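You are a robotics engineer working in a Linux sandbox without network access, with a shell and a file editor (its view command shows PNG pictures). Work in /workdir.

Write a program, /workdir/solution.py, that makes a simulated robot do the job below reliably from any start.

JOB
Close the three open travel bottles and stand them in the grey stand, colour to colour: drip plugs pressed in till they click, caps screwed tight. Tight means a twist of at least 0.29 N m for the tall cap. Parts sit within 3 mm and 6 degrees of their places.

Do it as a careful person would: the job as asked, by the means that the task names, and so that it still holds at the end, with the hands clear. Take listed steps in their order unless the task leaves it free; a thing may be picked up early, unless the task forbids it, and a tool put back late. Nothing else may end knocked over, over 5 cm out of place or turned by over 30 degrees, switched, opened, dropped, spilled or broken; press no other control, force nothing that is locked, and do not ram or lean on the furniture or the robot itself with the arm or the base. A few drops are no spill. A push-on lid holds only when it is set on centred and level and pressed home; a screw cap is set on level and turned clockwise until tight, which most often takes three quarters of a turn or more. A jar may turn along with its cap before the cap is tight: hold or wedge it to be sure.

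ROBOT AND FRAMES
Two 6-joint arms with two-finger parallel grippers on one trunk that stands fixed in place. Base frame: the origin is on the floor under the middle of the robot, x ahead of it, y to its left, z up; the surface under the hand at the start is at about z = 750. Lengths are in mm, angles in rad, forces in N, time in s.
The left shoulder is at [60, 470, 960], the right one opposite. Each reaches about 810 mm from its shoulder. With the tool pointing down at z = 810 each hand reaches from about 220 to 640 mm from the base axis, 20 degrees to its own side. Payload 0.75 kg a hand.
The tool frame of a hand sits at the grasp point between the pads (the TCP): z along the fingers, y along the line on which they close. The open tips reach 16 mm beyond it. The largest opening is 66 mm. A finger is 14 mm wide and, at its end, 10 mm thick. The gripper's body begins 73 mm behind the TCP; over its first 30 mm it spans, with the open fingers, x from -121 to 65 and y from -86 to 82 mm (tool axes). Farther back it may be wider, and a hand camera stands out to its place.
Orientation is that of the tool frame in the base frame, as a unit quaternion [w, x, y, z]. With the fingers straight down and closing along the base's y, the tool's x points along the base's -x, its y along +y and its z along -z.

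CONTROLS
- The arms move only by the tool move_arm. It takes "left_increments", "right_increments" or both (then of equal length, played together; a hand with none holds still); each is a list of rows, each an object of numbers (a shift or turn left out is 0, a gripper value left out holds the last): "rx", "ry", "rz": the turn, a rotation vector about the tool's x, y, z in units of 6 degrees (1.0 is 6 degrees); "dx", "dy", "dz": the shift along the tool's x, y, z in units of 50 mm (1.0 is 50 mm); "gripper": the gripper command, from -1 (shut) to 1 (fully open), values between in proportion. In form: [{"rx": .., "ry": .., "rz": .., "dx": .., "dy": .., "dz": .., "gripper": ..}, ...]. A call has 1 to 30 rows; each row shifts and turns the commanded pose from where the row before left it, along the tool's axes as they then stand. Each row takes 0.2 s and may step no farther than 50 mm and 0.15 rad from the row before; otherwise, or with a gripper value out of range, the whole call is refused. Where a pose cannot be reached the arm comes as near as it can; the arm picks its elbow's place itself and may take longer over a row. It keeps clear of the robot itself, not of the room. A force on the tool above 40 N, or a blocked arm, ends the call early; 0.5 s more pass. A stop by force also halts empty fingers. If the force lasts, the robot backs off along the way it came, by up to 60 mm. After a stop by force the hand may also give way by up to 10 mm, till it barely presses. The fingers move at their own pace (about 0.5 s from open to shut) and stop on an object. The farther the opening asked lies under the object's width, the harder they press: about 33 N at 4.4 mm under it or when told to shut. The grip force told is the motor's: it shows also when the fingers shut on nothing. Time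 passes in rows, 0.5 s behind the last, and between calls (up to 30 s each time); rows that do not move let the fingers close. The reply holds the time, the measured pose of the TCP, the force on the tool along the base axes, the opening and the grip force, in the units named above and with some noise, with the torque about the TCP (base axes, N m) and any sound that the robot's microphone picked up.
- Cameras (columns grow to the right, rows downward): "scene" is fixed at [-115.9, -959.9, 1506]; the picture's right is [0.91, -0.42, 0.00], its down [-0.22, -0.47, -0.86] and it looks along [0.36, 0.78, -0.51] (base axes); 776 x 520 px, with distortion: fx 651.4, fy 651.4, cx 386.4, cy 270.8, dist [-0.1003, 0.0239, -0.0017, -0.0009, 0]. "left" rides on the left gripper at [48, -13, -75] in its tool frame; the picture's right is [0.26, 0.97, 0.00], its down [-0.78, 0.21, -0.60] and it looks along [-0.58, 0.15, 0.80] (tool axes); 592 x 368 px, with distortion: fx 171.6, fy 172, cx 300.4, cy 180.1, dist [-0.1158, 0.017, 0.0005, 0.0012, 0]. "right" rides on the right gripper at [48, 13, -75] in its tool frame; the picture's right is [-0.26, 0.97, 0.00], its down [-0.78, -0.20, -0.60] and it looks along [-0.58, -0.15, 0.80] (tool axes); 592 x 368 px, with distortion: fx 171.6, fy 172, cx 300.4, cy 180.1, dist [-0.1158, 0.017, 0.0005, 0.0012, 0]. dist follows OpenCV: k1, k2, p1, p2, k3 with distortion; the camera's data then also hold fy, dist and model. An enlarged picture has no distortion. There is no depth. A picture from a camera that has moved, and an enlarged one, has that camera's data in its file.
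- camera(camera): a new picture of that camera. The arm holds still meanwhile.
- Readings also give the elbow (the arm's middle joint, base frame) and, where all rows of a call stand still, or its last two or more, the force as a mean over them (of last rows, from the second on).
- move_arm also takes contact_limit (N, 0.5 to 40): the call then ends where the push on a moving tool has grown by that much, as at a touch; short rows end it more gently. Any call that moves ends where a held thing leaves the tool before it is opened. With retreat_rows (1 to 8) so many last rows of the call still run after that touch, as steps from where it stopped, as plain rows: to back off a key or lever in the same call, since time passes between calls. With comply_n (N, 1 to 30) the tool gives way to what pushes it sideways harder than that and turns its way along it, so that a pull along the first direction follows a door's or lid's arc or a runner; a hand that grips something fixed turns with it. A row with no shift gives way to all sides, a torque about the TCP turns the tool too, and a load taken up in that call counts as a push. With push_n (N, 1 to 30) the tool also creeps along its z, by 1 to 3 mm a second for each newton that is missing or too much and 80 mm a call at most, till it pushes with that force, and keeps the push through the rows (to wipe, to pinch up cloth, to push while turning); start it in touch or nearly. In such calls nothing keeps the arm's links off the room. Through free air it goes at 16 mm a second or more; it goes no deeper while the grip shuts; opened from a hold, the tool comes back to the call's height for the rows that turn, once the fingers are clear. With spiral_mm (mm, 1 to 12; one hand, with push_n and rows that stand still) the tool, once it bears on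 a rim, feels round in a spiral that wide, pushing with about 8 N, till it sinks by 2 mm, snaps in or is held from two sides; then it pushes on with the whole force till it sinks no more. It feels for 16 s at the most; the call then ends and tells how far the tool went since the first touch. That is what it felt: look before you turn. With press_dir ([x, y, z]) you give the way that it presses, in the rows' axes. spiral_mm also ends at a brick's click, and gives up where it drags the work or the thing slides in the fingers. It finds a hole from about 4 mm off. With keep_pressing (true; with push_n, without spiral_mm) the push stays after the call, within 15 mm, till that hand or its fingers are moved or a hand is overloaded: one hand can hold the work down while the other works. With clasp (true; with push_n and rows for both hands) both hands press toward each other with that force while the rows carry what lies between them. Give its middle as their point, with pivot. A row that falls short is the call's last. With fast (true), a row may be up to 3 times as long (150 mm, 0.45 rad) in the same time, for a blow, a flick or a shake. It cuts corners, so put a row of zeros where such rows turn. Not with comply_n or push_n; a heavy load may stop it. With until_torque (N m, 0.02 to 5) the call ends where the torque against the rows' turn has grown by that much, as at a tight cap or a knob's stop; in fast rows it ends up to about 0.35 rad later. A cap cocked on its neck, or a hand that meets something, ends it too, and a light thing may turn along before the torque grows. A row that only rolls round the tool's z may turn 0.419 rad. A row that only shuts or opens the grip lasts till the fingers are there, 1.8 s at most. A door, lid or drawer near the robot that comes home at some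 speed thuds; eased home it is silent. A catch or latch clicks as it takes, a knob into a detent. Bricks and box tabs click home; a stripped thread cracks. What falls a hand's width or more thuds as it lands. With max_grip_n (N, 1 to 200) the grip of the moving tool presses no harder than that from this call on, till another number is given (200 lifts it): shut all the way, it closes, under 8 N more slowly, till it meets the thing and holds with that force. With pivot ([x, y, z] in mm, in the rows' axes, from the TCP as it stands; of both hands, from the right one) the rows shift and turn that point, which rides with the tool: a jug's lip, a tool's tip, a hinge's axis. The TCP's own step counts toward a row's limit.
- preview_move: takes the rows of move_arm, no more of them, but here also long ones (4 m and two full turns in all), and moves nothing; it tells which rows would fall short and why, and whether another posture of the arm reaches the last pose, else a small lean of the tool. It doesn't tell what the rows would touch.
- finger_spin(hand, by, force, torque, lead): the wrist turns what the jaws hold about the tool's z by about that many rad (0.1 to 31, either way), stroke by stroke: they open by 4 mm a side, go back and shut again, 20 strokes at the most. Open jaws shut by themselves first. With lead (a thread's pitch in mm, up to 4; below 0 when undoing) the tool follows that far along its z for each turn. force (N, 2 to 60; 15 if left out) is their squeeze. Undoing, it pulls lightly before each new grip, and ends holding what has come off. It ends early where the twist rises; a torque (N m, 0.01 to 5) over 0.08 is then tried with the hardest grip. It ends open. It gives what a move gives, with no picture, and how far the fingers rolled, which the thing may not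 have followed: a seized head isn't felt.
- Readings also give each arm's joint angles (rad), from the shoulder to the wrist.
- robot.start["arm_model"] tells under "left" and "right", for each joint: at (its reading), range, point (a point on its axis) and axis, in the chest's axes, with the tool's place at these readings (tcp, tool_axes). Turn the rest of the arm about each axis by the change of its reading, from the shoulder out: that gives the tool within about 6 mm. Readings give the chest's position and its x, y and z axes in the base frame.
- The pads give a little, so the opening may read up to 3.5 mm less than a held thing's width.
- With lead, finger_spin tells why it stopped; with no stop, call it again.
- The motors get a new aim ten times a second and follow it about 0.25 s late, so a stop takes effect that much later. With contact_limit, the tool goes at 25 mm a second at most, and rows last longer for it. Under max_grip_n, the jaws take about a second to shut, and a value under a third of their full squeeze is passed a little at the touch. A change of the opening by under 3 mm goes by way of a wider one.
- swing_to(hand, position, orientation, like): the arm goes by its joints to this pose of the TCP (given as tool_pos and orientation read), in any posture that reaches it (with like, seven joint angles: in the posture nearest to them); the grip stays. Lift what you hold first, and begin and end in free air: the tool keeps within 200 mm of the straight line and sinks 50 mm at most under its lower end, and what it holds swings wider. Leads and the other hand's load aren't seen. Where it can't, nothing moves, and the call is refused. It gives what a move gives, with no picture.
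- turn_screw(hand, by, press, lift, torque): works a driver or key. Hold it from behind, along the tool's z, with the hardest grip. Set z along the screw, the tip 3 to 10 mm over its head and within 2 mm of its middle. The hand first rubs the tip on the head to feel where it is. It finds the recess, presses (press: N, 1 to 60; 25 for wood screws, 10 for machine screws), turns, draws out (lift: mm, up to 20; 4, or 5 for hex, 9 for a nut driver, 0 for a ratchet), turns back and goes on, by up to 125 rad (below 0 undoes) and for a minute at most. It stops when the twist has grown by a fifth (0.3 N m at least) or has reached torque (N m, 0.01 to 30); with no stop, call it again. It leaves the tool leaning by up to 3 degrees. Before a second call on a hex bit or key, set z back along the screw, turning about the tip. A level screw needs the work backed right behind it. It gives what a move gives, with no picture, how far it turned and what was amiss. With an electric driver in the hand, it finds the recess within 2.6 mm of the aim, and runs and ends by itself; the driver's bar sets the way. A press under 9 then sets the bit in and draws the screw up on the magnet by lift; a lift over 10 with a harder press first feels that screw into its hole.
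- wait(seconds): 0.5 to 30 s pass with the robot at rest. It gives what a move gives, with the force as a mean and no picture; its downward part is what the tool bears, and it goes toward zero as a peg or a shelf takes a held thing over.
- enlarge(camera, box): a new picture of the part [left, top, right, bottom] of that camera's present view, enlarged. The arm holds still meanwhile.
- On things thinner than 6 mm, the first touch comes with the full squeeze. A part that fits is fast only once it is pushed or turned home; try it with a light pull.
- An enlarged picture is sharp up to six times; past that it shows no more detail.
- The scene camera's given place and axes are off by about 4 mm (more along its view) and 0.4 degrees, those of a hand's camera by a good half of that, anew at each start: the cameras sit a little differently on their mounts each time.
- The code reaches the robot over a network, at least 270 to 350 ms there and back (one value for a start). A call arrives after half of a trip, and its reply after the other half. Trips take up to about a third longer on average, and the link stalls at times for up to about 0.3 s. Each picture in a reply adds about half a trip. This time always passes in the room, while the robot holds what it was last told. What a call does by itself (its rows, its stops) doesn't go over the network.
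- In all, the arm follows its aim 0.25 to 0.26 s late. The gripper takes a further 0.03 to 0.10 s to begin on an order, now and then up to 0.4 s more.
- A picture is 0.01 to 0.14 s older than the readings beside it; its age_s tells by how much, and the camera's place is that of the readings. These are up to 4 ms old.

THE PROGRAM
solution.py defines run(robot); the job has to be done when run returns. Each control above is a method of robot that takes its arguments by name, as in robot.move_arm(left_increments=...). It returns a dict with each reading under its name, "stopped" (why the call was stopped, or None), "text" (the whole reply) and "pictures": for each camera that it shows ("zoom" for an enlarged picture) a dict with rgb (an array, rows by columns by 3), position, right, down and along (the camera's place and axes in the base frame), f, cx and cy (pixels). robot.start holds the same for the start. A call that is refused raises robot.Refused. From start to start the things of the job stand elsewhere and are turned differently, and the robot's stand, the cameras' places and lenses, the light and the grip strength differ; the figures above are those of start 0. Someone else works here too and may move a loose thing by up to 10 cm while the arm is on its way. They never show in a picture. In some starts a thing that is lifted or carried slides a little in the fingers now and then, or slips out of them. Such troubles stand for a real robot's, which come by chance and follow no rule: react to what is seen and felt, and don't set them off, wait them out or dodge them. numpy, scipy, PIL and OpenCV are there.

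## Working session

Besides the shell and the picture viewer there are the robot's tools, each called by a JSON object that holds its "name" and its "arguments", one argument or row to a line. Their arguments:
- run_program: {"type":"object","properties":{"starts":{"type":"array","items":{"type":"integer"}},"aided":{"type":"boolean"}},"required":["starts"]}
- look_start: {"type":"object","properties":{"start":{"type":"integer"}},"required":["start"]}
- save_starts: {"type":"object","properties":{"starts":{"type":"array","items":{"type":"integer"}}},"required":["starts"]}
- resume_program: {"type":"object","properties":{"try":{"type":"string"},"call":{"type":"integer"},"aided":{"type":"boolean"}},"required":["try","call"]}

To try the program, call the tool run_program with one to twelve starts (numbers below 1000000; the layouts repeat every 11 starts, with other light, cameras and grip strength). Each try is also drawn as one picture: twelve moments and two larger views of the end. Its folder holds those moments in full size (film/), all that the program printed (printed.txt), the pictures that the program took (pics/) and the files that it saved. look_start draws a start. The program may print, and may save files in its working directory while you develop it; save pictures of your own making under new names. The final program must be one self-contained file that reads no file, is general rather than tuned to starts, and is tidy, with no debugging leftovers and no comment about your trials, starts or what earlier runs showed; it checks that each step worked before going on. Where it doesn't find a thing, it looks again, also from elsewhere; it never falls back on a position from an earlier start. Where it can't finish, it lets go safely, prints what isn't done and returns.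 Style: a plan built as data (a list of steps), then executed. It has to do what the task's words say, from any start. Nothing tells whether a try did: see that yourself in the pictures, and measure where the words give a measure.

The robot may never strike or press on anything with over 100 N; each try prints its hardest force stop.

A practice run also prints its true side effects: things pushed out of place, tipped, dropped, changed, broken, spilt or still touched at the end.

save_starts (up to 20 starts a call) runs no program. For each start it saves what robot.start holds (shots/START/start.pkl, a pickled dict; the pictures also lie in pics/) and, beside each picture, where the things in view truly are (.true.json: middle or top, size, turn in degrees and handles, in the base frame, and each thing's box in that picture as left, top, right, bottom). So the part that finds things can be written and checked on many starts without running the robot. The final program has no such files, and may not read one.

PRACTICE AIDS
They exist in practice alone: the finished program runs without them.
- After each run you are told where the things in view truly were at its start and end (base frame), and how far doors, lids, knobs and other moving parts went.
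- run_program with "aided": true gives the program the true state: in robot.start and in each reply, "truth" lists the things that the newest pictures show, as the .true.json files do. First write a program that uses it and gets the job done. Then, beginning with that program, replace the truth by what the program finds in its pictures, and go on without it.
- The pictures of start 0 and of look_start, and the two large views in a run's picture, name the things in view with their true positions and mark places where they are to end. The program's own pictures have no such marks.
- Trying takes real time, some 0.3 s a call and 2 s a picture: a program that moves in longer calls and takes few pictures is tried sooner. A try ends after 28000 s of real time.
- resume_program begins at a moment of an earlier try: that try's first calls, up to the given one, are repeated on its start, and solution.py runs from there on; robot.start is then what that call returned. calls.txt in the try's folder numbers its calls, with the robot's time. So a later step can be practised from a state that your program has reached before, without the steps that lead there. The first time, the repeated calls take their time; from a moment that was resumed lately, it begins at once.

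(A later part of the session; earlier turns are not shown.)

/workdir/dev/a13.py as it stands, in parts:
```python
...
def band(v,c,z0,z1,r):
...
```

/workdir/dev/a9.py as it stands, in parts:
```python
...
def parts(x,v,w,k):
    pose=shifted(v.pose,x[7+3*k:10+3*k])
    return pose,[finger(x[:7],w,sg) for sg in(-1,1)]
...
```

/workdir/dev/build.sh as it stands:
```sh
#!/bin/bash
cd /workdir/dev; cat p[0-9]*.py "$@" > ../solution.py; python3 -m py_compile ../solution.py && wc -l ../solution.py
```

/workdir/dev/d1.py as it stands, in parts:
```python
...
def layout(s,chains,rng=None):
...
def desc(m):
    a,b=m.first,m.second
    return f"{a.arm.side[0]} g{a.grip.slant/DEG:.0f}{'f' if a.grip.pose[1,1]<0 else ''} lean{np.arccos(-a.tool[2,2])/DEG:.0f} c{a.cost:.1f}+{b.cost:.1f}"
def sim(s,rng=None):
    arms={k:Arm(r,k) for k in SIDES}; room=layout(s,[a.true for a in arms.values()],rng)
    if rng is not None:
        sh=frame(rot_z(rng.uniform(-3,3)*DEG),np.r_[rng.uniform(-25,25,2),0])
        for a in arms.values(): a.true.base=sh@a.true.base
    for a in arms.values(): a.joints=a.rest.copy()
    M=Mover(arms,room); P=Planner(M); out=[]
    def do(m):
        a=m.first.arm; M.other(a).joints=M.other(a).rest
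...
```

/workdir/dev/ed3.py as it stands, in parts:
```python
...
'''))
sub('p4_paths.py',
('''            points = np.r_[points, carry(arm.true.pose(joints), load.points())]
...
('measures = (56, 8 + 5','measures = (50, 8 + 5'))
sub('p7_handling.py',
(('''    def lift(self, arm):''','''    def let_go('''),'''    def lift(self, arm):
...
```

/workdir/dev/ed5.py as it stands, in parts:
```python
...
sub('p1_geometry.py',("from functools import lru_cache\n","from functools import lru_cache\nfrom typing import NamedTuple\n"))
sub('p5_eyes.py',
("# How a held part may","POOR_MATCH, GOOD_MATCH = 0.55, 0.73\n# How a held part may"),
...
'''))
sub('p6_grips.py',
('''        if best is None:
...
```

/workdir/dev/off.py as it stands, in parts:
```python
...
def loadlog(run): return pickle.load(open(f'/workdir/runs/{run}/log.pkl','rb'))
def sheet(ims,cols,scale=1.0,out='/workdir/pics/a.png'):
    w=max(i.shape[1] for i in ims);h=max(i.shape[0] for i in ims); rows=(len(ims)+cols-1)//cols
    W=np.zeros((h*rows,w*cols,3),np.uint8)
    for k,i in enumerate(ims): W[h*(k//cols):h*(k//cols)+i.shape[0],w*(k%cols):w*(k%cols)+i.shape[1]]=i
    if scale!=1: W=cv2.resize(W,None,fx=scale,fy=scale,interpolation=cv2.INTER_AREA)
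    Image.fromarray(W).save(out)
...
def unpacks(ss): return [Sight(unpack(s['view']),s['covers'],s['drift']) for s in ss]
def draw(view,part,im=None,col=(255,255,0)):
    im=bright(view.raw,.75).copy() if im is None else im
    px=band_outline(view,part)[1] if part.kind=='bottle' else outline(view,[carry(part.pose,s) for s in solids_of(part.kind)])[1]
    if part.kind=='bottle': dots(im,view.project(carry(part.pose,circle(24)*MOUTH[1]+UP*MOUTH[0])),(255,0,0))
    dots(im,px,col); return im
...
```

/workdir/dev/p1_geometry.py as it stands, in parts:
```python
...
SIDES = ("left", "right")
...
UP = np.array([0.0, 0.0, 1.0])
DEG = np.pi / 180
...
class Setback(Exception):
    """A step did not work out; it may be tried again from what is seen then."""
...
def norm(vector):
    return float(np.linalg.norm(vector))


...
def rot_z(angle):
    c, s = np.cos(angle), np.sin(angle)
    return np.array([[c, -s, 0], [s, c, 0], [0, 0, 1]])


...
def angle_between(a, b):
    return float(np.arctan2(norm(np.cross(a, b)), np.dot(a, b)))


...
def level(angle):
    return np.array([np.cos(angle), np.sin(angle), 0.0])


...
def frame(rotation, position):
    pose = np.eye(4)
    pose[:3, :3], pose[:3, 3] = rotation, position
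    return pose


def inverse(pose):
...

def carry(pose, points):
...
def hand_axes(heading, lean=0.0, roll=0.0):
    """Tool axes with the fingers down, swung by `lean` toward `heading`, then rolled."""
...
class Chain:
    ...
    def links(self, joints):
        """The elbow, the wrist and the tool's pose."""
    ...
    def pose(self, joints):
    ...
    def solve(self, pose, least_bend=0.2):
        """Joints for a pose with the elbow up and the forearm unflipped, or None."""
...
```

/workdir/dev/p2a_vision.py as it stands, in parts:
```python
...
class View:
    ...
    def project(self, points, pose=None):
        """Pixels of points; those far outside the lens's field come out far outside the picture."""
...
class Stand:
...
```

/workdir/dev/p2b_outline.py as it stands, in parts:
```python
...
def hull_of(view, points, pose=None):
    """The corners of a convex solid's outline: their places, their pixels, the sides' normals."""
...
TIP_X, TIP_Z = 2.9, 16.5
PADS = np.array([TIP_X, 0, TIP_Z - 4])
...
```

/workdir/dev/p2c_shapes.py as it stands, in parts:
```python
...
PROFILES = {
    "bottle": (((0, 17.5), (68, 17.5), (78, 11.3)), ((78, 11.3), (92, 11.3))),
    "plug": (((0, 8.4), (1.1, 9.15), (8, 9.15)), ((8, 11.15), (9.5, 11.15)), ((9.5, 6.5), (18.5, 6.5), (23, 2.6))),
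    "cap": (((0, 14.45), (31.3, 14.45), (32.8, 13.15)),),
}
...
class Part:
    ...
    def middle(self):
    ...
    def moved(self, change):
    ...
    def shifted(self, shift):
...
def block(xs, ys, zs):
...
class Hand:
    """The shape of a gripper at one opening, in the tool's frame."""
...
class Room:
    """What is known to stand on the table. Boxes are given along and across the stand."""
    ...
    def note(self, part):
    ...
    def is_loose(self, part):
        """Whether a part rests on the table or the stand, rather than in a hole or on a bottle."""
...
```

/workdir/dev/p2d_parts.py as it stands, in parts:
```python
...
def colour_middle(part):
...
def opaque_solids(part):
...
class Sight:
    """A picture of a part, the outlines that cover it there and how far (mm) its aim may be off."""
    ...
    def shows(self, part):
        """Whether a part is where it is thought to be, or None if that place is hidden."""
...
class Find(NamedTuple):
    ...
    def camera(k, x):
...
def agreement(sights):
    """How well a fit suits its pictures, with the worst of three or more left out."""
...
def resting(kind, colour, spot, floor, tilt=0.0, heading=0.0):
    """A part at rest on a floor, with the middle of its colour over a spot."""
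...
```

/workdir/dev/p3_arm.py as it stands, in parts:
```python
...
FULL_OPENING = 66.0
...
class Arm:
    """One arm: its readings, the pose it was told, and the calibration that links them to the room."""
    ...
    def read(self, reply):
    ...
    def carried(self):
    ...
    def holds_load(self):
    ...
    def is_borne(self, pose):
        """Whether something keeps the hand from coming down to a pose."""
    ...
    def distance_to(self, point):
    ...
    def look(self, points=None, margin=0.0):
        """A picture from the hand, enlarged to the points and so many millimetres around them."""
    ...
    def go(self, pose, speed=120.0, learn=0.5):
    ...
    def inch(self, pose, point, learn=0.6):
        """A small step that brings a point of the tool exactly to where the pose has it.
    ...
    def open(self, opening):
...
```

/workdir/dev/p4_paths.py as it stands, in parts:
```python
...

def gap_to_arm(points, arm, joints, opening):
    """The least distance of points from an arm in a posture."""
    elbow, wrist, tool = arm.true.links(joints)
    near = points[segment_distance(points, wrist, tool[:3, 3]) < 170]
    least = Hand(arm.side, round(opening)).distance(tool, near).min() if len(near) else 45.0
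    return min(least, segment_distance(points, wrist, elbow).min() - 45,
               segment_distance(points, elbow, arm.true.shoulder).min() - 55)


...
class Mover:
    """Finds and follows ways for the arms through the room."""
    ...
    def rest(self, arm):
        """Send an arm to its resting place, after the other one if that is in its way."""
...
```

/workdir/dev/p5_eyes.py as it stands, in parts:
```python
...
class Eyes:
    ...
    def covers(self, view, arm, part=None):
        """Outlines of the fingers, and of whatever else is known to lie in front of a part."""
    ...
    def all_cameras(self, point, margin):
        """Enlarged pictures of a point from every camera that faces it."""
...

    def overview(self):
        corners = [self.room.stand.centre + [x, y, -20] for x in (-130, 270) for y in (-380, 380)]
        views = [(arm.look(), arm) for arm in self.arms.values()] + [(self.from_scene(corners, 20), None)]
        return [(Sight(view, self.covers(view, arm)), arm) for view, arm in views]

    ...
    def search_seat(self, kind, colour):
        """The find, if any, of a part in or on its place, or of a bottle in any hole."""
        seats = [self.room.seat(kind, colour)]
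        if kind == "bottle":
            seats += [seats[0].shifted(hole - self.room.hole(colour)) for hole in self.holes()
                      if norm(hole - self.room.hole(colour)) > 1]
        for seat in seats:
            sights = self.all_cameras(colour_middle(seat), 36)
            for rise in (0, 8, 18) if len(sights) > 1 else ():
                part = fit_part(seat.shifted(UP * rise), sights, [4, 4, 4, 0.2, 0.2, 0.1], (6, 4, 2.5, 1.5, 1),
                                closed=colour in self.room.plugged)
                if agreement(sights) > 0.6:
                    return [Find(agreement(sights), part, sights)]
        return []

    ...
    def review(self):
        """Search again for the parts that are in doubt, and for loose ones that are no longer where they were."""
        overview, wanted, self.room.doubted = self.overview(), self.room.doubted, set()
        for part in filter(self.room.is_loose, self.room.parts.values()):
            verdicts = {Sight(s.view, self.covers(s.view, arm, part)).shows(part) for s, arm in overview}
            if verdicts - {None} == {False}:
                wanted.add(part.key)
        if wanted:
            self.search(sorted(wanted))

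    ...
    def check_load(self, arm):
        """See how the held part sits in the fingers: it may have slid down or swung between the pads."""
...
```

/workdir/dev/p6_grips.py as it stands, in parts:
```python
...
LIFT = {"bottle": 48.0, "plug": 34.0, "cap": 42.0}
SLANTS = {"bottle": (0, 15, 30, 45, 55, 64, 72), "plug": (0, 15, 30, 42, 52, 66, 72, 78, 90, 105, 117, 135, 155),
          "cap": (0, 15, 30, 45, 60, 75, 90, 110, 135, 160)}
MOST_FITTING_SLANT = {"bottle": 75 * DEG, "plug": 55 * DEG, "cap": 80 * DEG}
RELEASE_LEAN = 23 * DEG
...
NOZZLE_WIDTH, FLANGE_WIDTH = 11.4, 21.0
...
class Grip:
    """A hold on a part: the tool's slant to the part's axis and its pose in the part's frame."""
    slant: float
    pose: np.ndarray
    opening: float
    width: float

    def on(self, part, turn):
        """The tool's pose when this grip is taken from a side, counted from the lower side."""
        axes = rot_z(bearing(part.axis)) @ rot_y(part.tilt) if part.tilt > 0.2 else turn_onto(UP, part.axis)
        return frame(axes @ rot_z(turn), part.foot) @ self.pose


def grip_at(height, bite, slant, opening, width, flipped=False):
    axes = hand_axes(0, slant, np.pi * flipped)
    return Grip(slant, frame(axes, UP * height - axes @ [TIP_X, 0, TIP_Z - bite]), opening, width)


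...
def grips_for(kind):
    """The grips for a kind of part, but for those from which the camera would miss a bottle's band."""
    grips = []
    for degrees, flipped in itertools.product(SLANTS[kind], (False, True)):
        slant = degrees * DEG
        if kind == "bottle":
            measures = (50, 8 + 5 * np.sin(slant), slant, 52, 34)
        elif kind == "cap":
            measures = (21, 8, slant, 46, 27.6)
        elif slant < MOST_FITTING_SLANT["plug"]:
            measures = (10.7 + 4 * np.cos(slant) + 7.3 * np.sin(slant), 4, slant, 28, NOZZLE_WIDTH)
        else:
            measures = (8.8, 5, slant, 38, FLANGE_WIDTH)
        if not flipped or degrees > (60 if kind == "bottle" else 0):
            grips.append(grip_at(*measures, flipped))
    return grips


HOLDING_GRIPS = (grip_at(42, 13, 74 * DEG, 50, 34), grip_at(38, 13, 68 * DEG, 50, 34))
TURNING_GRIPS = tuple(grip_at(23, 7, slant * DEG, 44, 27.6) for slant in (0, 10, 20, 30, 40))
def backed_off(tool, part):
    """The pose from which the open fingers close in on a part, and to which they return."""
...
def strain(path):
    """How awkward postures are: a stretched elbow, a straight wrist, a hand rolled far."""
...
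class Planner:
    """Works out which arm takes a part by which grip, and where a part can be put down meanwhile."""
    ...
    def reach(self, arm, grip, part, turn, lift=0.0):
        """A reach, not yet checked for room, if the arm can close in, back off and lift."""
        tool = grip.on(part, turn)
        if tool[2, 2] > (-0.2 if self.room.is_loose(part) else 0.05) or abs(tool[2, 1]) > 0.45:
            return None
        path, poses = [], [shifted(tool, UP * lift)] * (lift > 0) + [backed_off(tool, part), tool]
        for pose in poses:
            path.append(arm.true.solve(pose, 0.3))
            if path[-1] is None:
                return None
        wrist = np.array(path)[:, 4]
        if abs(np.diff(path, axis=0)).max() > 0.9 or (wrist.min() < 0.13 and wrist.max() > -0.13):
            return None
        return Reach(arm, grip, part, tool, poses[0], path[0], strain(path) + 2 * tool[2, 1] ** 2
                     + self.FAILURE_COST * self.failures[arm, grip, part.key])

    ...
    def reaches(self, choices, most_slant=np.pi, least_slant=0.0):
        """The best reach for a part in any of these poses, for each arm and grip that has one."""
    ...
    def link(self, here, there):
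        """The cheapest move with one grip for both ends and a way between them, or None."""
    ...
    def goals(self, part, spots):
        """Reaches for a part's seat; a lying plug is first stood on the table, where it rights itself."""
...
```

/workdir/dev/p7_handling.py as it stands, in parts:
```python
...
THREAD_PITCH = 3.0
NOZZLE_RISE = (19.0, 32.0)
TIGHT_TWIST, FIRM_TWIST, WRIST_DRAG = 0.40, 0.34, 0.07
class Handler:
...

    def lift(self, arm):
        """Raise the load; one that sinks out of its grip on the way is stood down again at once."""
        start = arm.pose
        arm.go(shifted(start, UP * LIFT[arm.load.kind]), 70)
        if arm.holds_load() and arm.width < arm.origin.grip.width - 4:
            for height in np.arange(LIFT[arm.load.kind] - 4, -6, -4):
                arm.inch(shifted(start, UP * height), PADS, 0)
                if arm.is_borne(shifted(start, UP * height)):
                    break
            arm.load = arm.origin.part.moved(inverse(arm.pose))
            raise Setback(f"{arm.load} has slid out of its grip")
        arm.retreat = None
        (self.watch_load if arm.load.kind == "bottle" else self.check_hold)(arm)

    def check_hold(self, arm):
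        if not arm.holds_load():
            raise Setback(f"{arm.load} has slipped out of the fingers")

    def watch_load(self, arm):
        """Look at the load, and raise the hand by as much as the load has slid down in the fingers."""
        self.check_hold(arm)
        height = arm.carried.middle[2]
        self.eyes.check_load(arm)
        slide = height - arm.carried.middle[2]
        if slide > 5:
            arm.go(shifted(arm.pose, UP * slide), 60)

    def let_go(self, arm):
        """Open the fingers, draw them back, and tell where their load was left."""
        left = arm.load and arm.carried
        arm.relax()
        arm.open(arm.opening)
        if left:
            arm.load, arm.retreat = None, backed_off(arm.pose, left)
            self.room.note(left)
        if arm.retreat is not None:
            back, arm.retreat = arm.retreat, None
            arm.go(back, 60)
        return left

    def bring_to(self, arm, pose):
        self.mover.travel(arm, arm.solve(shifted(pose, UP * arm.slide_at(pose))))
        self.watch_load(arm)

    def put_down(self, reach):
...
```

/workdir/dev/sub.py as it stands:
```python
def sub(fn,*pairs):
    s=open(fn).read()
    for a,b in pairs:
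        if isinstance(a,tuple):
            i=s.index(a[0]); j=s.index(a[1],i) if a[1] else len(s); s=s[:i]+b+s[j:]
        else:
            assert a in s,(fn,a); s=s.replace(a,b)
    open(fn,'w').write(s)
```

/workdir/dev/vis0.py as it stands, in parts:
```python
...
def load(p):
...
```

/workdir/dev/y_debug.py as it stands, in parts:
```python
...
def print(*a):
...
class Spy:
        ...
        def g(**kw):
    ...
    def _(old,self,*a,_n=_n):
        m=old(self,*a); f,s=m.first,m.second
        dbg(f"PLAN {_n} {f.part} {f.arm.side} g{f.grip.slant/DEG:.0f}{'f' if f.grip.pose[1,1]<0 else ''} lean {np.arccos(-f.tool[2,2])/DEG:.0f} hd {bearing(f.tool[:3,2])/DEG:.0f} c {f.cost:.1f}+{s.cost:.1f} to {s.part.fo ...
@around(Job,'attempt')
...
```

```bash
cd /workdir/runs; grep -v "  rec \|swing\|      go" 020_start75/debug.txt | awk '/STEP set the blue cap/,/STEP press the pink/' | cut -c1-180 | head -60
```

```text
[212 371] STEP set the blue cap on its bottle
[215 371] SEARCH [('bottle', 'pink')]
[232 382]    found the pink bottle at [404.6  69.8 808.7] tilt 0.3 az 39 | err [  37.4 -213.    12.7] tilt 0 yaw -84
[232 382] PLAN toward_seat the blue cap left g0 lean 0 hd 0 c 0.0+0.0 to [405.4  69.8 843. ] g0 sweep 0 []
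[233 398]   go  close_in
[236 403]   fit l 0.82 d [ 0.3  0.2 -1. ] the blue cap at [474.   53.6 771.4] tilt 0.6 az -151 | err [-0.   0.2 -0.6] tilt 0 yaw 12
[239 408]   fit l 0.94 d [ 0.  -0.   0.2] the blue cap at [474.   53.5 771.6] tilt 0.2 az -148 | err [ 0.   0.2 -0.4] tilt 0 yaw 12
[242 413]     shut l 27.6 32.7
[246 420]   load 1.00/1 dfoot [-0.1  0.2 -0.4] dtilt 0.6 w 27.6 the blue cap at [422.3  60.2 903.9] tilt 0.5 az -160 | err [ 0.2  0.5 -0.1] tilt 1 yaw -33
[247 420]   fit l 0.94 d [-0.3  0.3  0.1] the blue plug at [405.1  70.1 857.6] tilt 0.1 az 61 | err [-0.   0.3 -0.4] tilt 0 yaw -14
[247 420]   seat [405.1  70.1 843. ] stand [403.8  10.8] 89.7
[247 420]   go  line_up
[252 429]    line_up -> rise 14.0 F [-1.4  1.1  1.7] off [0.5 0.2]
[252 429]   go  sink
[257 436]    sink -> rise 0.1 F [ 0.2 -0.1 12. ] off [ 0.8 -0.5]
[257 436]   go  let_go
[261 440]   fit l 0.90 d [0.3 0.8 0.3] the blue cap at [406.   70.4 859.8] tilt 0.4 az 83 | err [-0.1 -0.3 -0.2] tilt 0 yaw -33
[261 440] STEP screw the blue cap tight
[264 440] PLAN screwing the blue bottle right g74 lean 74 hd 60 c 0.7+0.2 to [406.   70.4 843.4] g20 sweep 90 []
[264 440]   go  screw
[266 451]   go  close_in
[271 460]   fit r 0.97 d [-0.5  0.5  0.5] the blue bottle at [404.9  70.3 808.4] tilt 0.1 az 16 | err [-1.2 -0.5  0.4] tilt 0 yaw -148
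[273 463]   fit r 0.00 NONE the blue bottle at [404.9  70.3 808.4] tilt 0.1 az 16 | err [-1.2 -0.5  0.4] tilt 0 yaw -148
[273 463] PRINT Setback while trying to screw the blue cap tight: the blue bottle is not where it was
[275 466]   go  let_go
[281 479] SEARCH [('bottle', 'blue')]
[291 489]    found the blue bottle at [405.1  70.6 808.8] tilt 0.4 az 5 | err [-1.1 -0.2  0.8] tilt 0 yaw -148
[294 489] PLAN screwing the blue bottle right g74 lean 74 hd 60 c 1.2+0.1 to [406.   70.4 843.4] g10 sweep 60 []
[294 489]   go  screw
[295 499]   go  close_in
[300 508]   fit r 0.00 NONE the blue bottle at [405.1  70.6 808.8] tilt 0.0 az 0 | err [-1.1 -0.2  0.8] tilt 0 yaw -148
[300 508] PRINT Setback while trying to screw the blue cap tight: the blue bottle is not where it was
[305 519] SEARCH [('bottle', 'blue')]
[323 527]    found the blue bottle at [405.2  70.9 808.9] tilt 0.4 az -48 | err [-0.9  0.1  0.9] tilt 0 yaw -148
[326 527] PLAN screwing the blue bottle right g68 lean 68 hd 60 c 0.6+0.4 to [406.   70.4 843.4] g30 sweep 90 []
[326 527]   go  screw
[327 544]   go  close_in
[332 553]   fit r 0.00 NONE the blue bottle at [405.2  70.9 808.9] tilt 0.0 az 0 | err [-0.9  0.1  0.9] tilt 0 yaw -148
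[332 553] PRINT Setback while trying to screw the blue cap tight: the blue bottle is not where it was
[337 564] SEARCH [('bottle', 'blue')]
[346 574]    found the blue bottle at [405.1  70.4 808.7] tilt 0.5 az 16 | err [-1.  -0.4  0.7] tilt 0 yaw -148
[349 574] PLAN screwing the blue bottle left g68 lean 68 hd -135 c 1.2+0.4 to [406.   70.4 843.4] g40 sweep 75 []
[349 574]   go  screw
[350 585]   go  close_in
[354 594]   fit l 0.86 d [ 1.3  2.9 -1.7] the blue bottle at [406.4  73.3 807. ] tilt 0.1 az 129 | err [ 0.3  2.5 -1. ] tilt 0 yaw -148
[356 597]   fit l 1.00 d [ 0.1 -0.7 -0.2] the blue bottle at [406.5  72.5 806.8] tilt 0.2 az 130 | err [ 0.4  1.8 -1.2] tilt 0 yaw -148
[359 602]     shut l 33.2 32.9
[359 602]   go  close_in
[362 609]   fit r 0.98 d [-0.3 -0.4  0.4] the blue cap at [405.8  70.  860.1] tilt 0.3 az -65 | err [-0.4  0.2  0.1] tilt 0 yaw -33
[364 612]   fit r 1.00 d [-0.  -0.1  0.1] the blue cap at [405.8  69.9 860.2] tilt 0.3 az -56 | err [-0.4  0.1  0.2] tilt 0 yaw -33
[367 617]     shut r 27.3 32.8
[377 632]     shut r 27.4 33.4
[386 646]     shut r 27.8 33.1
[395 660]     shut r 27.7 33.1
[404 674]     shut r 27.7 33.1
[414 689]     shut r 27.4 33.0
[420 697]    screw -> 450
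[420 697]   go  let_go
[423 704]   go  let_go
[427 710]   fit r 1.00 d [-1.5 -1.  -2.2] the blue cap at [404.3  68.9 856. ] tilt 0.4 az -71 | err [-0.8  0.1  0. ] tilt 0 yaw -125
```

```bash
cd /workdir/dev; cat > m6.py <<'E'
from off import *
from collections import Counter
import os
C=Counter(); ims=[]
for d in sorted(glob.glob('/workdir/runs/020_*')):
    for e in loadlog(os.path.basename(d)):
        if e['tag']!='overview' or len(e['parts'])<9: continue
        S=unpacks(e['sights']); room=Room(Stand(*e['stand']),None); parts=[Part(*p) for p in e['parts']]
        for p in filter(room.is_loose,parts):
            vs=[]
            for s in S:
                cov=list(s.covers); view=s.view
                for o in parts:
                    toward, offset = colour_middle(p) - view.eye, colour_middle(o) - view.eye
                    if o.key != p.key and norm(offset) < norm(toward) and angle_between(offset, toward) < 0.7: cov+=[hull_of(view,x) for x in opaque_solids(o)]
                vs.append(Sight(view,cov).shows(p))
            vs=[None if v is None else bool(v) for v in vs]
            C[tuple(vs)]+=1
            if set(vs)-{None}=={False}:
                k=vs.index(False); v=S[k].view; c=v.project(colour_middle(p)); im=draw(v,p)
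                im=cv2.getRectSubPix(im,(60,60),tuple(map(float,c))); im=cv2.resize(im,None,fx=3,fy=3); cv2.putText(im,f'{d[-2:]} c{k} {p.colour[0]}{p.kind[0]}',(3,15),0,.5,(255,0,0),1); ims.append(im)
for k,v in C.most_common(): print(k,v,end='; ')
sheet(ims[:32],8)
E
python3 m6.py
```

```text
(True, True, True) 176; (None, True, True) 164; (None, None, True) 163; (True, None, True) 104; (True, None, None) 34; (None, None, None) 27; (True, True, None) 26; (None, True, None) 24; (False, None, True) 19; (None, True, False) 16; (True, None, False) 13; (True, True, False) 9; (None, None, False) 8; (False, True, True) 7; (None, False, True) 2; (False, None, None) 1; 
```

View /workdir/pics/a.png

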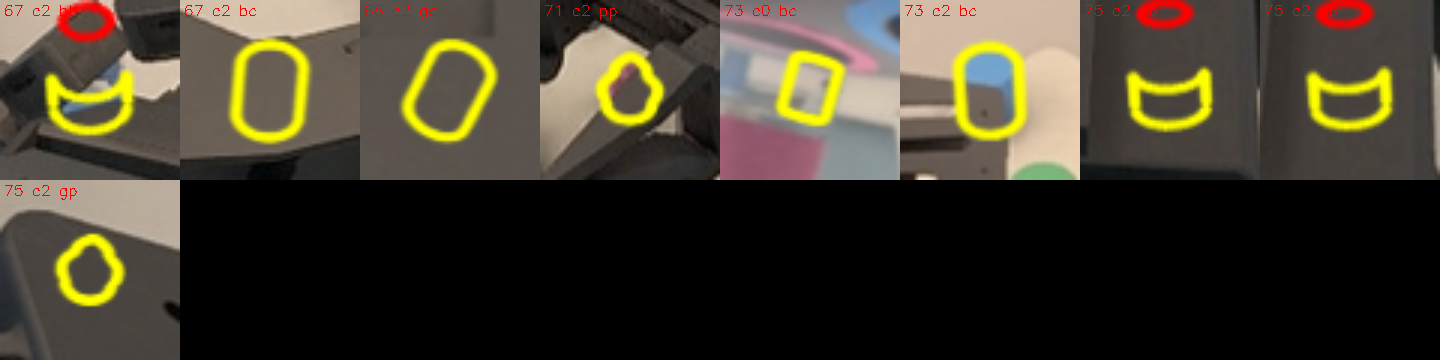

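```bash
cd /workdir; cat > solution.py <<'E'
def run(robot):
    def show(r):
        t=[t for t in r.get('truth',[]) if 'pink-banded' in t['name']]
        print(round(r['time'],1),r['left_width'],r['left_gripper_force'],r['left_tool_pos'][2],[(x['centre'],x['tilt']) for x in t])
    show(robot.start)
    for k in range(12):
        show(robot.camera(camera='left'))
        if k>3: robot.wait(seconds=0.5)
E
```

```text
(no output)
```

{"name": "resume_program", "arguments": {
  "try": "020_start71",
  "call": 356,
  "aided": true
}}

```text
start 71: the program crashed; ended at 593 s after 1 calls; force stops 0; side effects: ts bottle pink is still touched; picture: runs/021_start71/film.png
truly, at the start (base frame, mm): blue-banded bottle middle [327.0, 251.0, 802.0], turned -156.0 degrees; pink-banded bottle middle [615.0, 145.0, 796.0], turned 13.0 degrees; green-banded bottle middle [339.0, 349.0, 796.0], turned -149.0 degrees; drip plug middle [330.0, 129.0, 767.0], turned -94.0 degrees; tall cap middle [594.0, 40.0, 764.0], turned 88.0 degrees; drip plug middle [328.0, -25.0, 767.0], turned 60.0 degrees; tall cap middle [501.0, 97.0, 772.0], turned 66.0 degrees; drip plug middle [458.0, 4.0, 767.0], turned -23.0 degrees; tall cap middle [495.0, -72.0, 772.0], turned 55.0 degrees; bottle stand middle [398.0, 89.0, 769.0], turned -90.0 degrees; bottle board middle [433.0, 79.0, 758.0], turned -90.0 degrees; washed cap middle [361.0, -385.0, 767.0], turned -90.0 degrees
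truly, at the end (base frame, mm): blue-banded bottle middle [399.0, 150.0, 808.0], turned -162.0 degrees; pink-banded bottle middle [613.0, 145.0, 819.0], turned 16.0 degrees; green-banded bottle middle [339.0, 349.0, 796.0], turned -149.0 degrees; tall cap middle [399.0, 150.0, 856.0], turned -136.0 degrees; drip plug middle [328.0, -25.0, 767.0], turned 60.0 degrees; tall cap middle [501.0, 97.0, 772.0], turned 66.0 degrees; drip plug middle [458.0, 4.0, 767.0], turned -23.0 degrees; tall cap middle [495.0, -72.0, 772.0], turned 55.0 degrees; bottle leaflet middle [775.0, 190.0, 883.0], turned -93.0 degrees; bottle board middle [433.0, 79.0, 758.0], turned -90.0 degrees; bottle brush middle [428.0, -445.0, 812.0], turned -90.0 degrees; bottle stand middle [399.0, 89.0, 769.0], turned -90.0 degrees; washed cap middle [361.0, -445.0, 767.0], turned -90.0 degrees; washed cap middle [361.0, -505.0, 767.0], turned -90.0 degrees; washed cap middle [361.0, -385.0, 767.0], turned -90.0 degrees; short peg middle [468.0, -490.0, 780.0], turned -90.0 degrees
592.2 32.9 27.8 853.3 [([613.0, 145.0, 819.0], 1)]
Traceback (most recent call last):
  File "solution.py", line 7, in run
    show(robot.camera(camera='left'))
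    ~~~~^^^^^^^^^^^^^^^^^^^^^^^^^^^^^
  File "solution.py", line 4, in show
    print(round(r['time'],1),r['left_width'],r['left_gripper_force'],r['left_tool_pos'][2],[(x['centre'],x['tilt']) for x in t])
                ~^^^^^^^^
KeyError: 'time'
```

```bash
cd /workdir; cat > solution.py <<'E'
def run(robot):
    def show(r):
        t=[t for t in r.get('truth',[]) if 'pink-banded' in t['name']]
        print(r.get('time'),r.get('left_width'),r.get('left_gripper_force'),r.get('stopped'),[(x['centre'][2],x['tilt']) for x in t])
    for k in range(8):
        show(robot.camera(camera='left'))
        show(robot.wait(seconds=0.5))
E
```

```text
(no output)
```

{"name": "resume_program", "arguments": {
  "try": "020_start71",
  "call": 356,
  "aided": true
}}

```text
start 71: the program ran to its end; ended at 606 s after 16 calls; force stops 0; side effects: ts bottle pink is still touched; picture: runs/022_start71/film.png
truly, at the start (base frame, mm): blue-banded bottle middle [327.0, 251.0, 802.0], turned -156.0 degrees; pink-banded bottle middle [615.0, 145.0, 796.0], turned 13.0 degrees; green-banded bottle middle [339.0, 349.0, 796.0], turned -149.0 degrees; drip plug middle [330.0, 129.0, 767.0], turned -94.0 degrees; tall cap middle [594.0, 40.0, 764.0], turned 88.0 degrees; drip plug middle [328.0, -25.0, 767.0], turned 60.0 degrees; tall cap middle [501.0, 97.0, 772.0], turned 66.0 degrees; drip plug middle [458.0, 4.0, 767.0], turned -23.0 degrees; tall cap middle [495.0, -72.0, 772.0], turned 55.0 degrees; bottle stand middle [398.0, 89.0, 769.0], turned -90.0 degrees; bottle board middle [433.0, 79.0, 758.0], turned -90.0 degrees; washed cap middle [361.0, -385.0, 767.0], turned -90.0 degrees
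truly, at the end (base frame, mm): blue-banded bottle middle [399.0, 150.0, 808.0], turned -162.0 degrees; pink-banded bottle middle [614.0, 143.0, 825.0], turned 16.0 degrees; green-banded bottle middle [339.0, 349.0, 796.0], turned -149.0 degrees; tall cap middle [399.0, 150.0, 856.0], turned -136.0 degrees; drip plug middle [328.0, -25.0, 767.0], turned 60.0 degrees; tall cap middle [501.0, 97.0, 772.0], turned 66.0 degrees; drip plug middle [458.0, 4.0, 767.0], turned -23.0 degrees; tall cap middle [495.0, -72.0, 772.0], turned 55.0 degrees; bottle leaflet middle [775.0, 190.0, 883.0], turned -93.0 degrees; bottle board middle [433.0, 79.0, 758.0], turned -90.0 degrees; bottle brush middle [428.0, -445.0, 812.0], turned -90.0 degrees; bottle stand middle [399.0, 89.0, 769.0], turned -90.0 degrees; washed cap middle [361.0, -445.0, 767.0], turned -90.0 degrees; washed cap middle [361.0, -505.0, 767.0], turned -90.0 degrees; washed cap middle [361.0, -385.0, 767.0], turned -90.0 degrees; short peg middle [468.0, -490.0, 780.0], turned -90.0 degrees
None None None None [(819.0, 1)]
594.1 33.0 28.0 None [(820.0, 1)]
None None None None [(820.0, 1)]
595.8 33.0 28.0 None [(821.0, 1)]
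None None None None [(821.0, 1)]
597.5 33.0 27.3 None [(821.0, 1)]
None None None None [(822.0, 1)]
599.2 33.0 27.6 None [(822.0, 1)]
None None None None [(822.0, 1)]
601.0 33.0 28.4 None [(823.0, 1)]
None None None None [(823.0, 1)]
602.7 33.0 28.1 None [(823.0, 1)]
None None None None [(824.0, 1)]
604.4 33.0 28.3 None [(824.0, 1)]
None None None None [(824.0, 1)]
606.1 33.0 28.0 None [(825.0, 1)]
```

```bash
cd /workdir/dev; cat > ed6.py <<'E'
from sub import sub
sub('p6_grips.py',("measures = (50, 8 + 5","measures = (42, 8 + 5"))
sub('p7_handling.py',
("NOZZLE_RISE =","MOST_SLIDE = 9.0\nNOZZLE_RISE ="),
(("    def lift(self, arm):","    def let_go"),'''    def lift(self, arm):
        """Raise the load; one that sinks in the fingers on the way is stood down again for a fresh grip."""
        start = arm.pose
        arm.go(shifted(start, UP * LIFT[arm.load.kind]), 70)
        self.check_hold(arm)
        if arm.width < arm.origin.grip.width - 4:
            self.set_back(arm, start, LIFT[arm.load.kind] - 4)
        if arm.load.kind == "bottle":
            slide = self.measure_slide(arm)
            if slide > MOST_SLIDE and self.room.is_loose(arm.origin.part):
                self.set_back(arm, start, slide + 5)
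            self.make_up_for(arm, slide)
        arm.retreat = None

    def set_back(self, arm, start, first_height):
        """Lower a load that has slid, straight down till it stands where it was taken from."""
        arm.go(shifted(start, UP * first_height), 60)
        for height in np.arange(first_height - 4, -6, -4):
            arm.inch(shifted(start, UP * height), PADS, 0)
            if arm.is_borne(shifted(start, UP * height)):
                break
        arm.load = arm.origin.part.moved(inverse(arm.pose))
        raise Setback(f"{arm.load} has slid in the fingers")

    def check_hold(self, arm):
        if not arm.holds_load():
            raise Setback(f"{arm.load} has slipped out of the fingers")

    def measure_slide(self, arm):
        """Look at the load and tell how far it has sunk in the fingers since the last look."""
        self.check_hold(arm)
        height = arm.carried.middle[2]
        self.eyes.check_load(arm)
        return height - arm.carried.middle[2]

    def make_up_for(self, arm, slide):
        if slide > 5:
            arm.go(shifted(arm.pose, UP * slide), 60)

'''),
("        self.watch_load(arm)\n","        self.make_up_for(arm, self.measure_slide(arm))\n"))
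sub('p4_paths.py',("def gap_to_arm(",'''def arm_solids(arm):
    """Convex solids that take in an arm's two long links and its hand."""
    elbow, wrist, tool = arm.true.links(arm.joints)
    cube = block(*[(-45, 45)] * 3)
    return [np.r_[elbow + cube, end + cube] for end in (arm.true.shoulder, wrist)] + [
        carry(tool, Hand(arm.side, FULL_OPENING).skin)]


def gap_to_arm('''))
sub('p5_eyes.py',
("""        for part in filter(self.room.is_loose, self.room.parts.values()):
            verdicts = {Sight(s.view, self.covers(s.view, arm, part)).shows(part) for s, arm in overview}
""","""        robot = [solid for arm in self.arms.values() for solid in arm_solids(arm)]
        hidden = {arm: [] if arm else [hull_of(sight.view, solid) for solid in robot] for sight, arm in overview}
        for part in filter(self.room.is_loose, self.room.parts.values()):
            verdicts = {Sight(sight.view, self.covers(sight.view, arm, part) + hidden[arm]).shows(part)
                        for sight, arm in overview}
"""),
("""        for seat in seats:
            sights = self.all_cameras(colour_middle(seat), 36)
""","""        others = [part for part in self.room.parts.values() if part.kind == kind and part.colour != colour]
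        for seat in (seat for seat in seats if all(norm(part.foot - seat.foot) > 20 for part in others)):
            sights = self.all_cameras(colour_middle(seat), 36)
"""),
("if agreement(sights) > 0.6:","if agreement(sights) > 0.6 and any(sight.shows(part) for sight in sights):"))
E
python3 ed6.py; ./build.sh y_debug.py; export OMP_NUM_THREADS=1; (timeout 560 python3 d1.py "[0,1,2,3,4,5]" > o1.txt 2>&1 & timeout 560 python3 d1.py "[6,7,8,9,10]" > o2.txt 2>&1; wait); cat o1.txt o2.txt | sed 's/| p.*SCREW/.. SCREW/' | cut -c1-150 | sed 's/SCREW[^|]*//'; grep -c "FAIL\|NOROUTE" o1.txt o2.txt
```

```text
2727 ../solution.py
0 green d613 | b: l g15 lean15 c0.0+0.0 2s .. 
0 pink d561 | b: l g15 lean15 c0.0+0.0 1s .. 
0 blue d510 | b: l g45 lean45 c0.2+0.4 1s .. 
1 green d725 | b: r g15 lean15 c0.0+0.0 1s .. | HOME r g0 lean0 c0.0+0.0
1 pink d672 | b: r g0 lean0 c0.0+0.0 2s .. 
1 blue d621 | b: l g15 lean15 c0.0+0.2 1s .. 
2 green d681 | b: r g30 lean30 c0.0+0.2 1s .. 
2 pink d629 | b: l g30 lean30 c0.1+0.0 2s .. 
2 blue d580 | b: l g15 lean15 c0.0+0.0 1s .. 
3 green d681 | b: l g30 lean30 c0.2+0.4 1s .. 
3 pink d629 | b: l g15 lean15 c0.0+0.4 1s .. 
3 blue d580 | b: l g30 lean30 c0.0+0.0 1s .. 
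4 green d749 | b: l g45 lean45 c0.3+0.2 1s .. | HOME r g0 lean0 c0.0+0.0
4 pink d699 | b: r g45 lean45 c0.2+0.4 1s .. 
4 blue d650 | b: l g30 lean30 c0.3+0.0 1s .. 
5 blue d705 | b: l g0 lean0 c0.0+0.0 1s .. 
5 pink d653 | b: l g30 lean30 c0.0+0.3 1s .. 
5 green d603 | b: l g0 lean0 c0.0+0.1 1s .. 
6 blue d750 | b: l g30 lean30 c0.5+0.3 1s .. | HOME l g0 lean0 c0.0+0.0
6 pink d697 | b: l g0 lean0 c0.0+0.0 1s .. 
6 green d645 | b: l g0 lean0 c0.0+0.0 1s .. 
7 green d707 | b: r g30 lean30 c0.0+0.2 1s .. 
7 pink d658 | FAIL no grip brings the pink bottle to its place
7 blue d610 | b: r g15 lean15 c0.0+0.0 1s .. 
8 green d638 | b: l g30 lean30 c0.5+0.0 2s .. 
8 pink d588 | b: r g30 lean30 c0.0+0.6 1s .. 
8 blue d540 | b: l g0 lean0 c0.0+0.0 1s .. 
9 blue d662 | b: l g15 lean15 c0.2+0.0 1s .. 
9 pink d611 | b: l g0 lean0 c0.0+0.0 1s .. 
9 green d562 | b: l g45 lean45 c0.4+1.2 1s .. 
10 blue d750 | b: r g45 lean45 c0.3+0.2 1s .. | HOME l g0 lean0 c0.0+0.0
10 pink d697 | b: l g0 lean0 c0.0+0.0 1s .. 
10 green d645 | b: l g15 lean15 c0.2+0.3 1s .. 
o1.txt:0
o2.txt:1
```

```bash
cd /workdir/dev; cat > m7.py <<'E'
src=open('d1.py').read(); exec(src[:src.index('def sim(')])
for h in (42,50,56):
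    def grips_for(kind,h=h,C={}):
        if h not in C: C[h]=[grip_at(h,8+5*np.sin(d*DEG),d*DEG,52,34,f) for d in SLANTS['bottle'] for f in(False,True) if not f or d>60]
        return C[h]
    arms={k:Arm(r,k) for k in SIDES}; room=layout(7,[a.true for a in arms.values()])
    for a in arms.values(): a.joints=a.rest.copy()
    P=Planner(Mover(arms,room))
    for k in PROFILES: room.note(room.seat(k,'green'))
    p=room.parts.pop(('bottle','pink'))
    f=lambda d:[f"{a.side[0]}{g.slant/DEG:.0f}{'f' if g.pose[1,1]<0 else ''}:{x.cost:.1f}" for (a,g),x in d.items()]
    here,there=P.reaches([p]),P.goals(p,[])
    print(h,f(here),'|',f(there),P.link(here,there) is not None)
E
python3 m7.py; grep -h "PLAN toward_seat the pink bottle" ../runs/0[12]*_start{18,29,40,51,73}/debug.txt | cut -c1-150
```

```text
42 [] | ['l30:0.0', 'l45:0.3', 'l55:0.5', 'l64:0.5', 'l72:0.0', 'r0:0.3', 'r15:0.5', 'r30:0.4', 'r45:0.4', 'r55:0.5', 'r64:0.7', 'r72:0.7'] False
50 ['l55:1.5', 'l72:1.0'] | ['l30:0.0', 'l45:0.2', 'l55:0.5', 'l64:0.4', 'l72:0.0', 'r0:0.3', 'r15:0.5', 'r30:0.4', 'r45:0.4', 'r55:0.5', 'r64:0.7', 'r72:0.7'] True
56 ['l55:1.4', 'l72:1.0'] | ['l30:0.0', 'l45:0.2', 'l55:0.4', 'l64:0.4', 'l72:0.0', 'r0:0.3', 'r15:0.5', 'r30:0.4', 'r45:0.4', 'r55:0.5', 'r64:0.7', 'r72:0.7'] True
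[328 512] PLAN toward_seat the pink bottle left g72 lean 72 hd -30 c 1.0+0.0 to [441.2 -56.7 762. ] g72 sweep 0 []
[356 569] PLAN toward_seat the pink bottle left g72 lean 72 hd -30 c 1.0+0.0 to [447.9 -53.9 762. ] g72 sweep 0 []
[335 524] PLAN toward_seat the pink bottle left g72 lean 72 hd -30 c 1.0+0.0 to [446.2 -70.  762. ] g72 sweep 0 []
[338 518] PLAN toward_seat the pink bottle left g72 lean 72 hd -30 c 1.0+0.0 to [449.1 -62.3 762. ] g72 sweep 0 []
[322 518] PLAN toward_seat the pink bottle left g72 lean 72 hd -30 c 1.0+0.0 to [443.2 -72.8 762. ] g72 sweep 0 []
```

```bash
cd /workdir/dev; cat > ed7.py <<'E'
from sub import sub
sub('p6_grips.py',
("    opening: float\n    width: float\n","    opening: float\n    width: float\n    cost: float = 0.0\n"),
("MOST_FITTING_SLANT = {","# Heights at which a bottle is taken, with their costs: a low grip leaves it the most room to slide.\nBOTTLE_HEIGHTS = ((42, 0.0), (50, 0.7), (57, 1.3))\nMOST_FITTING_SLANT = {"),
(("def grip_at(","HOLDING_GRIPS ="),'''def grip_at(height, bite, slant, opening, width, flipped=False, cost=0.0):
    axes = hand_axes(0, slant, np.pi * flipped)
    return Grip(slant, frame(axes, UP * height - axes @ [TIP_X, 0, TIP_Z - bite]), opening, width, cost)


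@lru_cache(None)
def grips_for(kind):
    """The grips for a kind of part, but for those from which the camera would miss a bottle's band."""
    grips = []
    for degrees, flipped in itertools.product(SLANTS[kind], (False, True)):
        slant = degrees * DEG
        if flipped and degrees <= (60 if kind == "bottle" else 0):
            continue
        if kind == "bottle":
            grips += [grip_at(height, 8 + 5 * np.sin(slant), slant, 52, 34, flipped, cost)
                      for height, cost in BOTTLE_HEIGHTS]
        elif kind == "cap":
            grips.append(grip_at(21, 8, slant, 46, 27.6, flipped))
        elif slant < MOST_FITTING_SLANT["plug"]:
            height = 10.7 + 4 * np.cos(slant) + 7.3 * np.sin(slant)
            grips.append(grip_at(height, 4, slant, 28, NOZZLE_WIDTH, flipped))
        else:
            grips.append(grip_at(8.8, 5, slant, 38, FLANGE_WIDTH, flipped))
    return grips


'''),
("strain(path) + 2 * tool[2, 1] ** 2\n                     + self.FAILURE","strain(path) + 2 * tool[2, 1] ** 2\n                     + grip.cost / 2 + self.FAILURE"))
sub('p6_grips.py',("((42, 0.0), (50, 0.7), (57, 1.3))","((42, 0.0), (50, 0.35), (57, 0.65))"),("grip.cost / 2","grip.cost"))
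sub('d1.py',("c{a.cost:.1f}+{b.cost:.1f}\"","h{a.grip.cost} c{a.cost:.1f}+{b.cost:.1f}\""))
sub('y_debug.py',("lean {np.arccos","h{f.grip.cost} lean {np.arccos"))
E
python3 ed7.py; ./build.sh y_debug.py; export OMP_NUM_THREADS=1; (timeout 570 python3 d1.py "[7,4,6,10,1,3]" 100 > o1.txt 2>&1 & timeout 570 python3 d1.py "[7,4,6,10,9,5]" 200 > o2.txt 2>&1; wait); cat o1.txt o2.txt | grep -v "b: [lr] g[0-9f]* lean[0-9]* h0.0 " | cut -c1-150; cat o1.txt o2.txt | wc -l; grep "FAIL\|NOROUTE" o1.txt o2.txt | cut -c1-250
```

```text
2732 ../solution.py
7 pink d666 | FAIL no grip brings the pink bottle to its place
9 green d567 | b: l g15 lean15 h0.65 c0.7+1.6 3s | p*: r g66f lean51 h0.0 c0.6+0.0 STOP t23 8s | p: r g15 lean15 h0.0 c0.2+0.6 2s | c: r g30 lean30 h0
36
o2.txt:7 pink d666 | FAIL no grip brings the pink bottle to its place
o2.txt:5 blue d666 | b: l g0 lean0 h0.0 c0.0+0.0 2s | p: l g15 lean15 h0.0 c0.0+0.6 2s | FAIL no grip brings the blue cap to its place
```

```bash
cd /workdir/dev; cat > m7.py <<'E'
src=open('d1.py').read(); exec(src[:src.index('def sim(')])
rng=np.random.default_rng(1)
for n in range(14):
    arms={k:Arm(r,k) for k in SIDES}; room=layout(7,[a.true for a in arms.values()])
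    d=np.r_[rng.uniform(-30,5),rng.uniform(-30,30),0]; sh=frame(rot_z(rng.uniform(-2,2)*DEG),d)
    for a in arms.values(): a.joints=a.rest.copy(); a.true.base=sh@a.true.base
    P=Planner(Mover(arms,room))
    for k in PROFILES: room.note(room.seat(k,'green'))
    p=room.parts.pop(('bottle','pink'))
    f=lambda d:' '.join(f"{a.side[0]}{g.slant/DEG:.0f}{'f' if g.pose[1,1]<0 else ''}/{g.cost*2:.0f}{'b'*len(x.blockers)}" for (a,g),x in d.items())
    here,there=P.reaches([p]),P.goals(p,[])
    print(d[:2].round(),[round(a.distance_to(p.middle)) for a in arms.values()],f(here),P.link(here,there) is not None)
E
python3 m7.py; cd ../runs; for d in 01[4-9]* 020*; do grep -m1 "seat.*stand" $d/debug.txt | sed 's/.*stand//' | tr -d '\n'; python3 -c "
s=int('$d'.split('start')[1])%11; print(' ',s)"; done | python3 -c "
import sys,re,numpy as np
T={0:(348,-11),1:(398,-111),2:(398,-61),3:(398,-61),4:(448,-111),5:(398,89),6:(398,139),7:(448,-61),8:(398,-11),9:(398,39),10:(398,139)}
D=[]
for l in sys.stdin:
    v=[float(x) for x in re.findall(r'-?[\d.]+',l)]
    if len(v)==4: D.append([v[0]-T[int(v[3])][0],v[1]-T[int(v[3])][1],v[2]-90])
D=np.array(D); print(len(D),D.mean(0),D.std(0),D.min(0),D.max(0))"
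```

```text
[-12.  27.] [762, 759]  False
[  3. -11.] [734, 763] l55/0 l55/1 l55/1 l64/0 l72/1 l72/1 True
[-1. -5.] [745, 759] l55/1 l55/1 l72/1 l72/1 True
[-29.  15.] [779, 769]  False
[-18.  17.] [766, 766]  False
[-14. -22.] [741, 784] l55/0 l55/1 l55/1 l72/1 l72/1 True
[-23. -14.] [763, 776]  False
[-20.  -1.] [775, 759]  False
[ 4. 13.] [753, 744] l72/1 r55/0 r55/1 r55/1 r72/1 True
[-20. -20.] [764, 772]  False
[-12. -23.] [745, 777] l55/1 l55/1 l72/1 l72/1 True
[-3.  7.] [764, 742] r55/0 r55/1 r55/1 r72/1 True
[-29.   2.] [769, 779]  False
[-28.   8.] [783, 763]  False
56 [-0.93392857  0.50535714 -0.07142857] [8.17778517 9.43688469 1.00848442] [-21.2 -28.2  -3.4] [21.9 21.   2.6]
```

```bash
cd /workdir/dev; cat > m8.py <<'E'
src=open('d1.py').read(); exec(src[:src.index('def sim(')])
arms={k:Arm(r,k) for k in SIDES}; a=arms['left']; c=a.true; print(c.upper,c.fore,c.hand,c.shoulder)
for D in (746,760,775):
    p=resting('bottle','pink',np.r_[(c.shoulder+level(-38*DEG)*D)[:2],800],750)
    for deg in (45,50,55,60,64,68,72,76,80,84):
        g=grip_at(57,8+5*np.sin(deg*DEG),deg*DEG,52,34); o=[]
        for off in (0,7,15,25):
            t=g.on(p,(-38+off)*DEG); qs=[c.solve(x,0.05) for x in (shifted(t,UP*48),backed_off(t,p),t)]
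            o.append('-' if any(q is None for q in qs) else f"bend {min(q[2]-c.kink for q in qs):.2f} q5 {min(q[4] for q in qs):.2f}..{max(q[4] for q in qs):.2f}")
        print(D,deg,'low',round(carry(t,Hand('left',52).skin)[:,2].min()),o)
E
python3 m8.py
```

```text
305.81141247507423 300.02843198603694 199.74526277236214 [ 60.  469.9 960. ]
746 45 low 795 ['-', '-', '-', '-']
746 50 low 795 ['-', '-', '-', '-']
746 55 low 796 ['bend 0.57 q5 0.13..0.34', 'bend 0.55 q5 0.20..0.38', '-', '-']
746 60 low 792 ['bend 0.66 q5 -0.03..0.18', 'bend 0.64 q5 -0.15..0.24', 'bend 0.58 q5 0.32..0.38', '-']
746 64 low 785 ['bend 0.72 q5 -0.15..0.05', 'bend 0.70 q5 -0.21..0.16', 'bend 0.64 q5 -0.34..0.33', '-']
746 68 low 778 ['bend 0.75 q5 -0.27..-0.06', 'bend 0.74 q5 -0.30..-0.16', 'bend 0.68 q5 -0.40..-0.32', '-']
746 72 low 772 ['bend 0.78 q5 -0.38..-0.17', 'bend 0.76 q5 -0.40..-0.22', 'bend 0.70 q5 -0.47..-0.35', '-']
746 76 low 765 ['bend 0.80 q5 -0.48..-0.28', 'bend 0.78 q5 -0.50..-0.31', '-', '-']
746 80 low 759 ['-', '-', '-', '-']
746 84 low 753 ['-', '-', '-', '-']
760 45 low 795 ['-', '-', '-', '-']
760 50 low 795 ['-', '-', '-', '-']
760 55 low 796 ['-', '-', '-', '-']
760 60 low 792 ['-', '-', '-', '-']
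760 64 low 785 ['-', '-', '-', '-']
760 68 low 778 ['-', '-', '-', '-']
760 72 low 772 ['-', '-', '-', '-']
760 76 low 765 ['-', '-', '-', '-']
760 80 low 759 ['-', '-', '-', '-']
760 84 low 753 ['-', '-', '-', '-']
775 45 low 795 ['-', '-', '-', '-']
775 50 low 795 ['-', '-', '-', '-']
775 55 low 796 ['-', '-', '-', '-']
775 60 low 792 ['-', '-', '-', '-']
775 64 low 785 ['-', '-', '-', '-']
775 68 low 778 ['-', '-', '-', '-']
775 72 low 772 ['-', '-', '-', '-']
775 76 low 765 ['-', '-', '-', '-']
775 80 low 759 ['-', '-', '-', '-']
775 84 low 753 ['-', '-', '-', '-']
```

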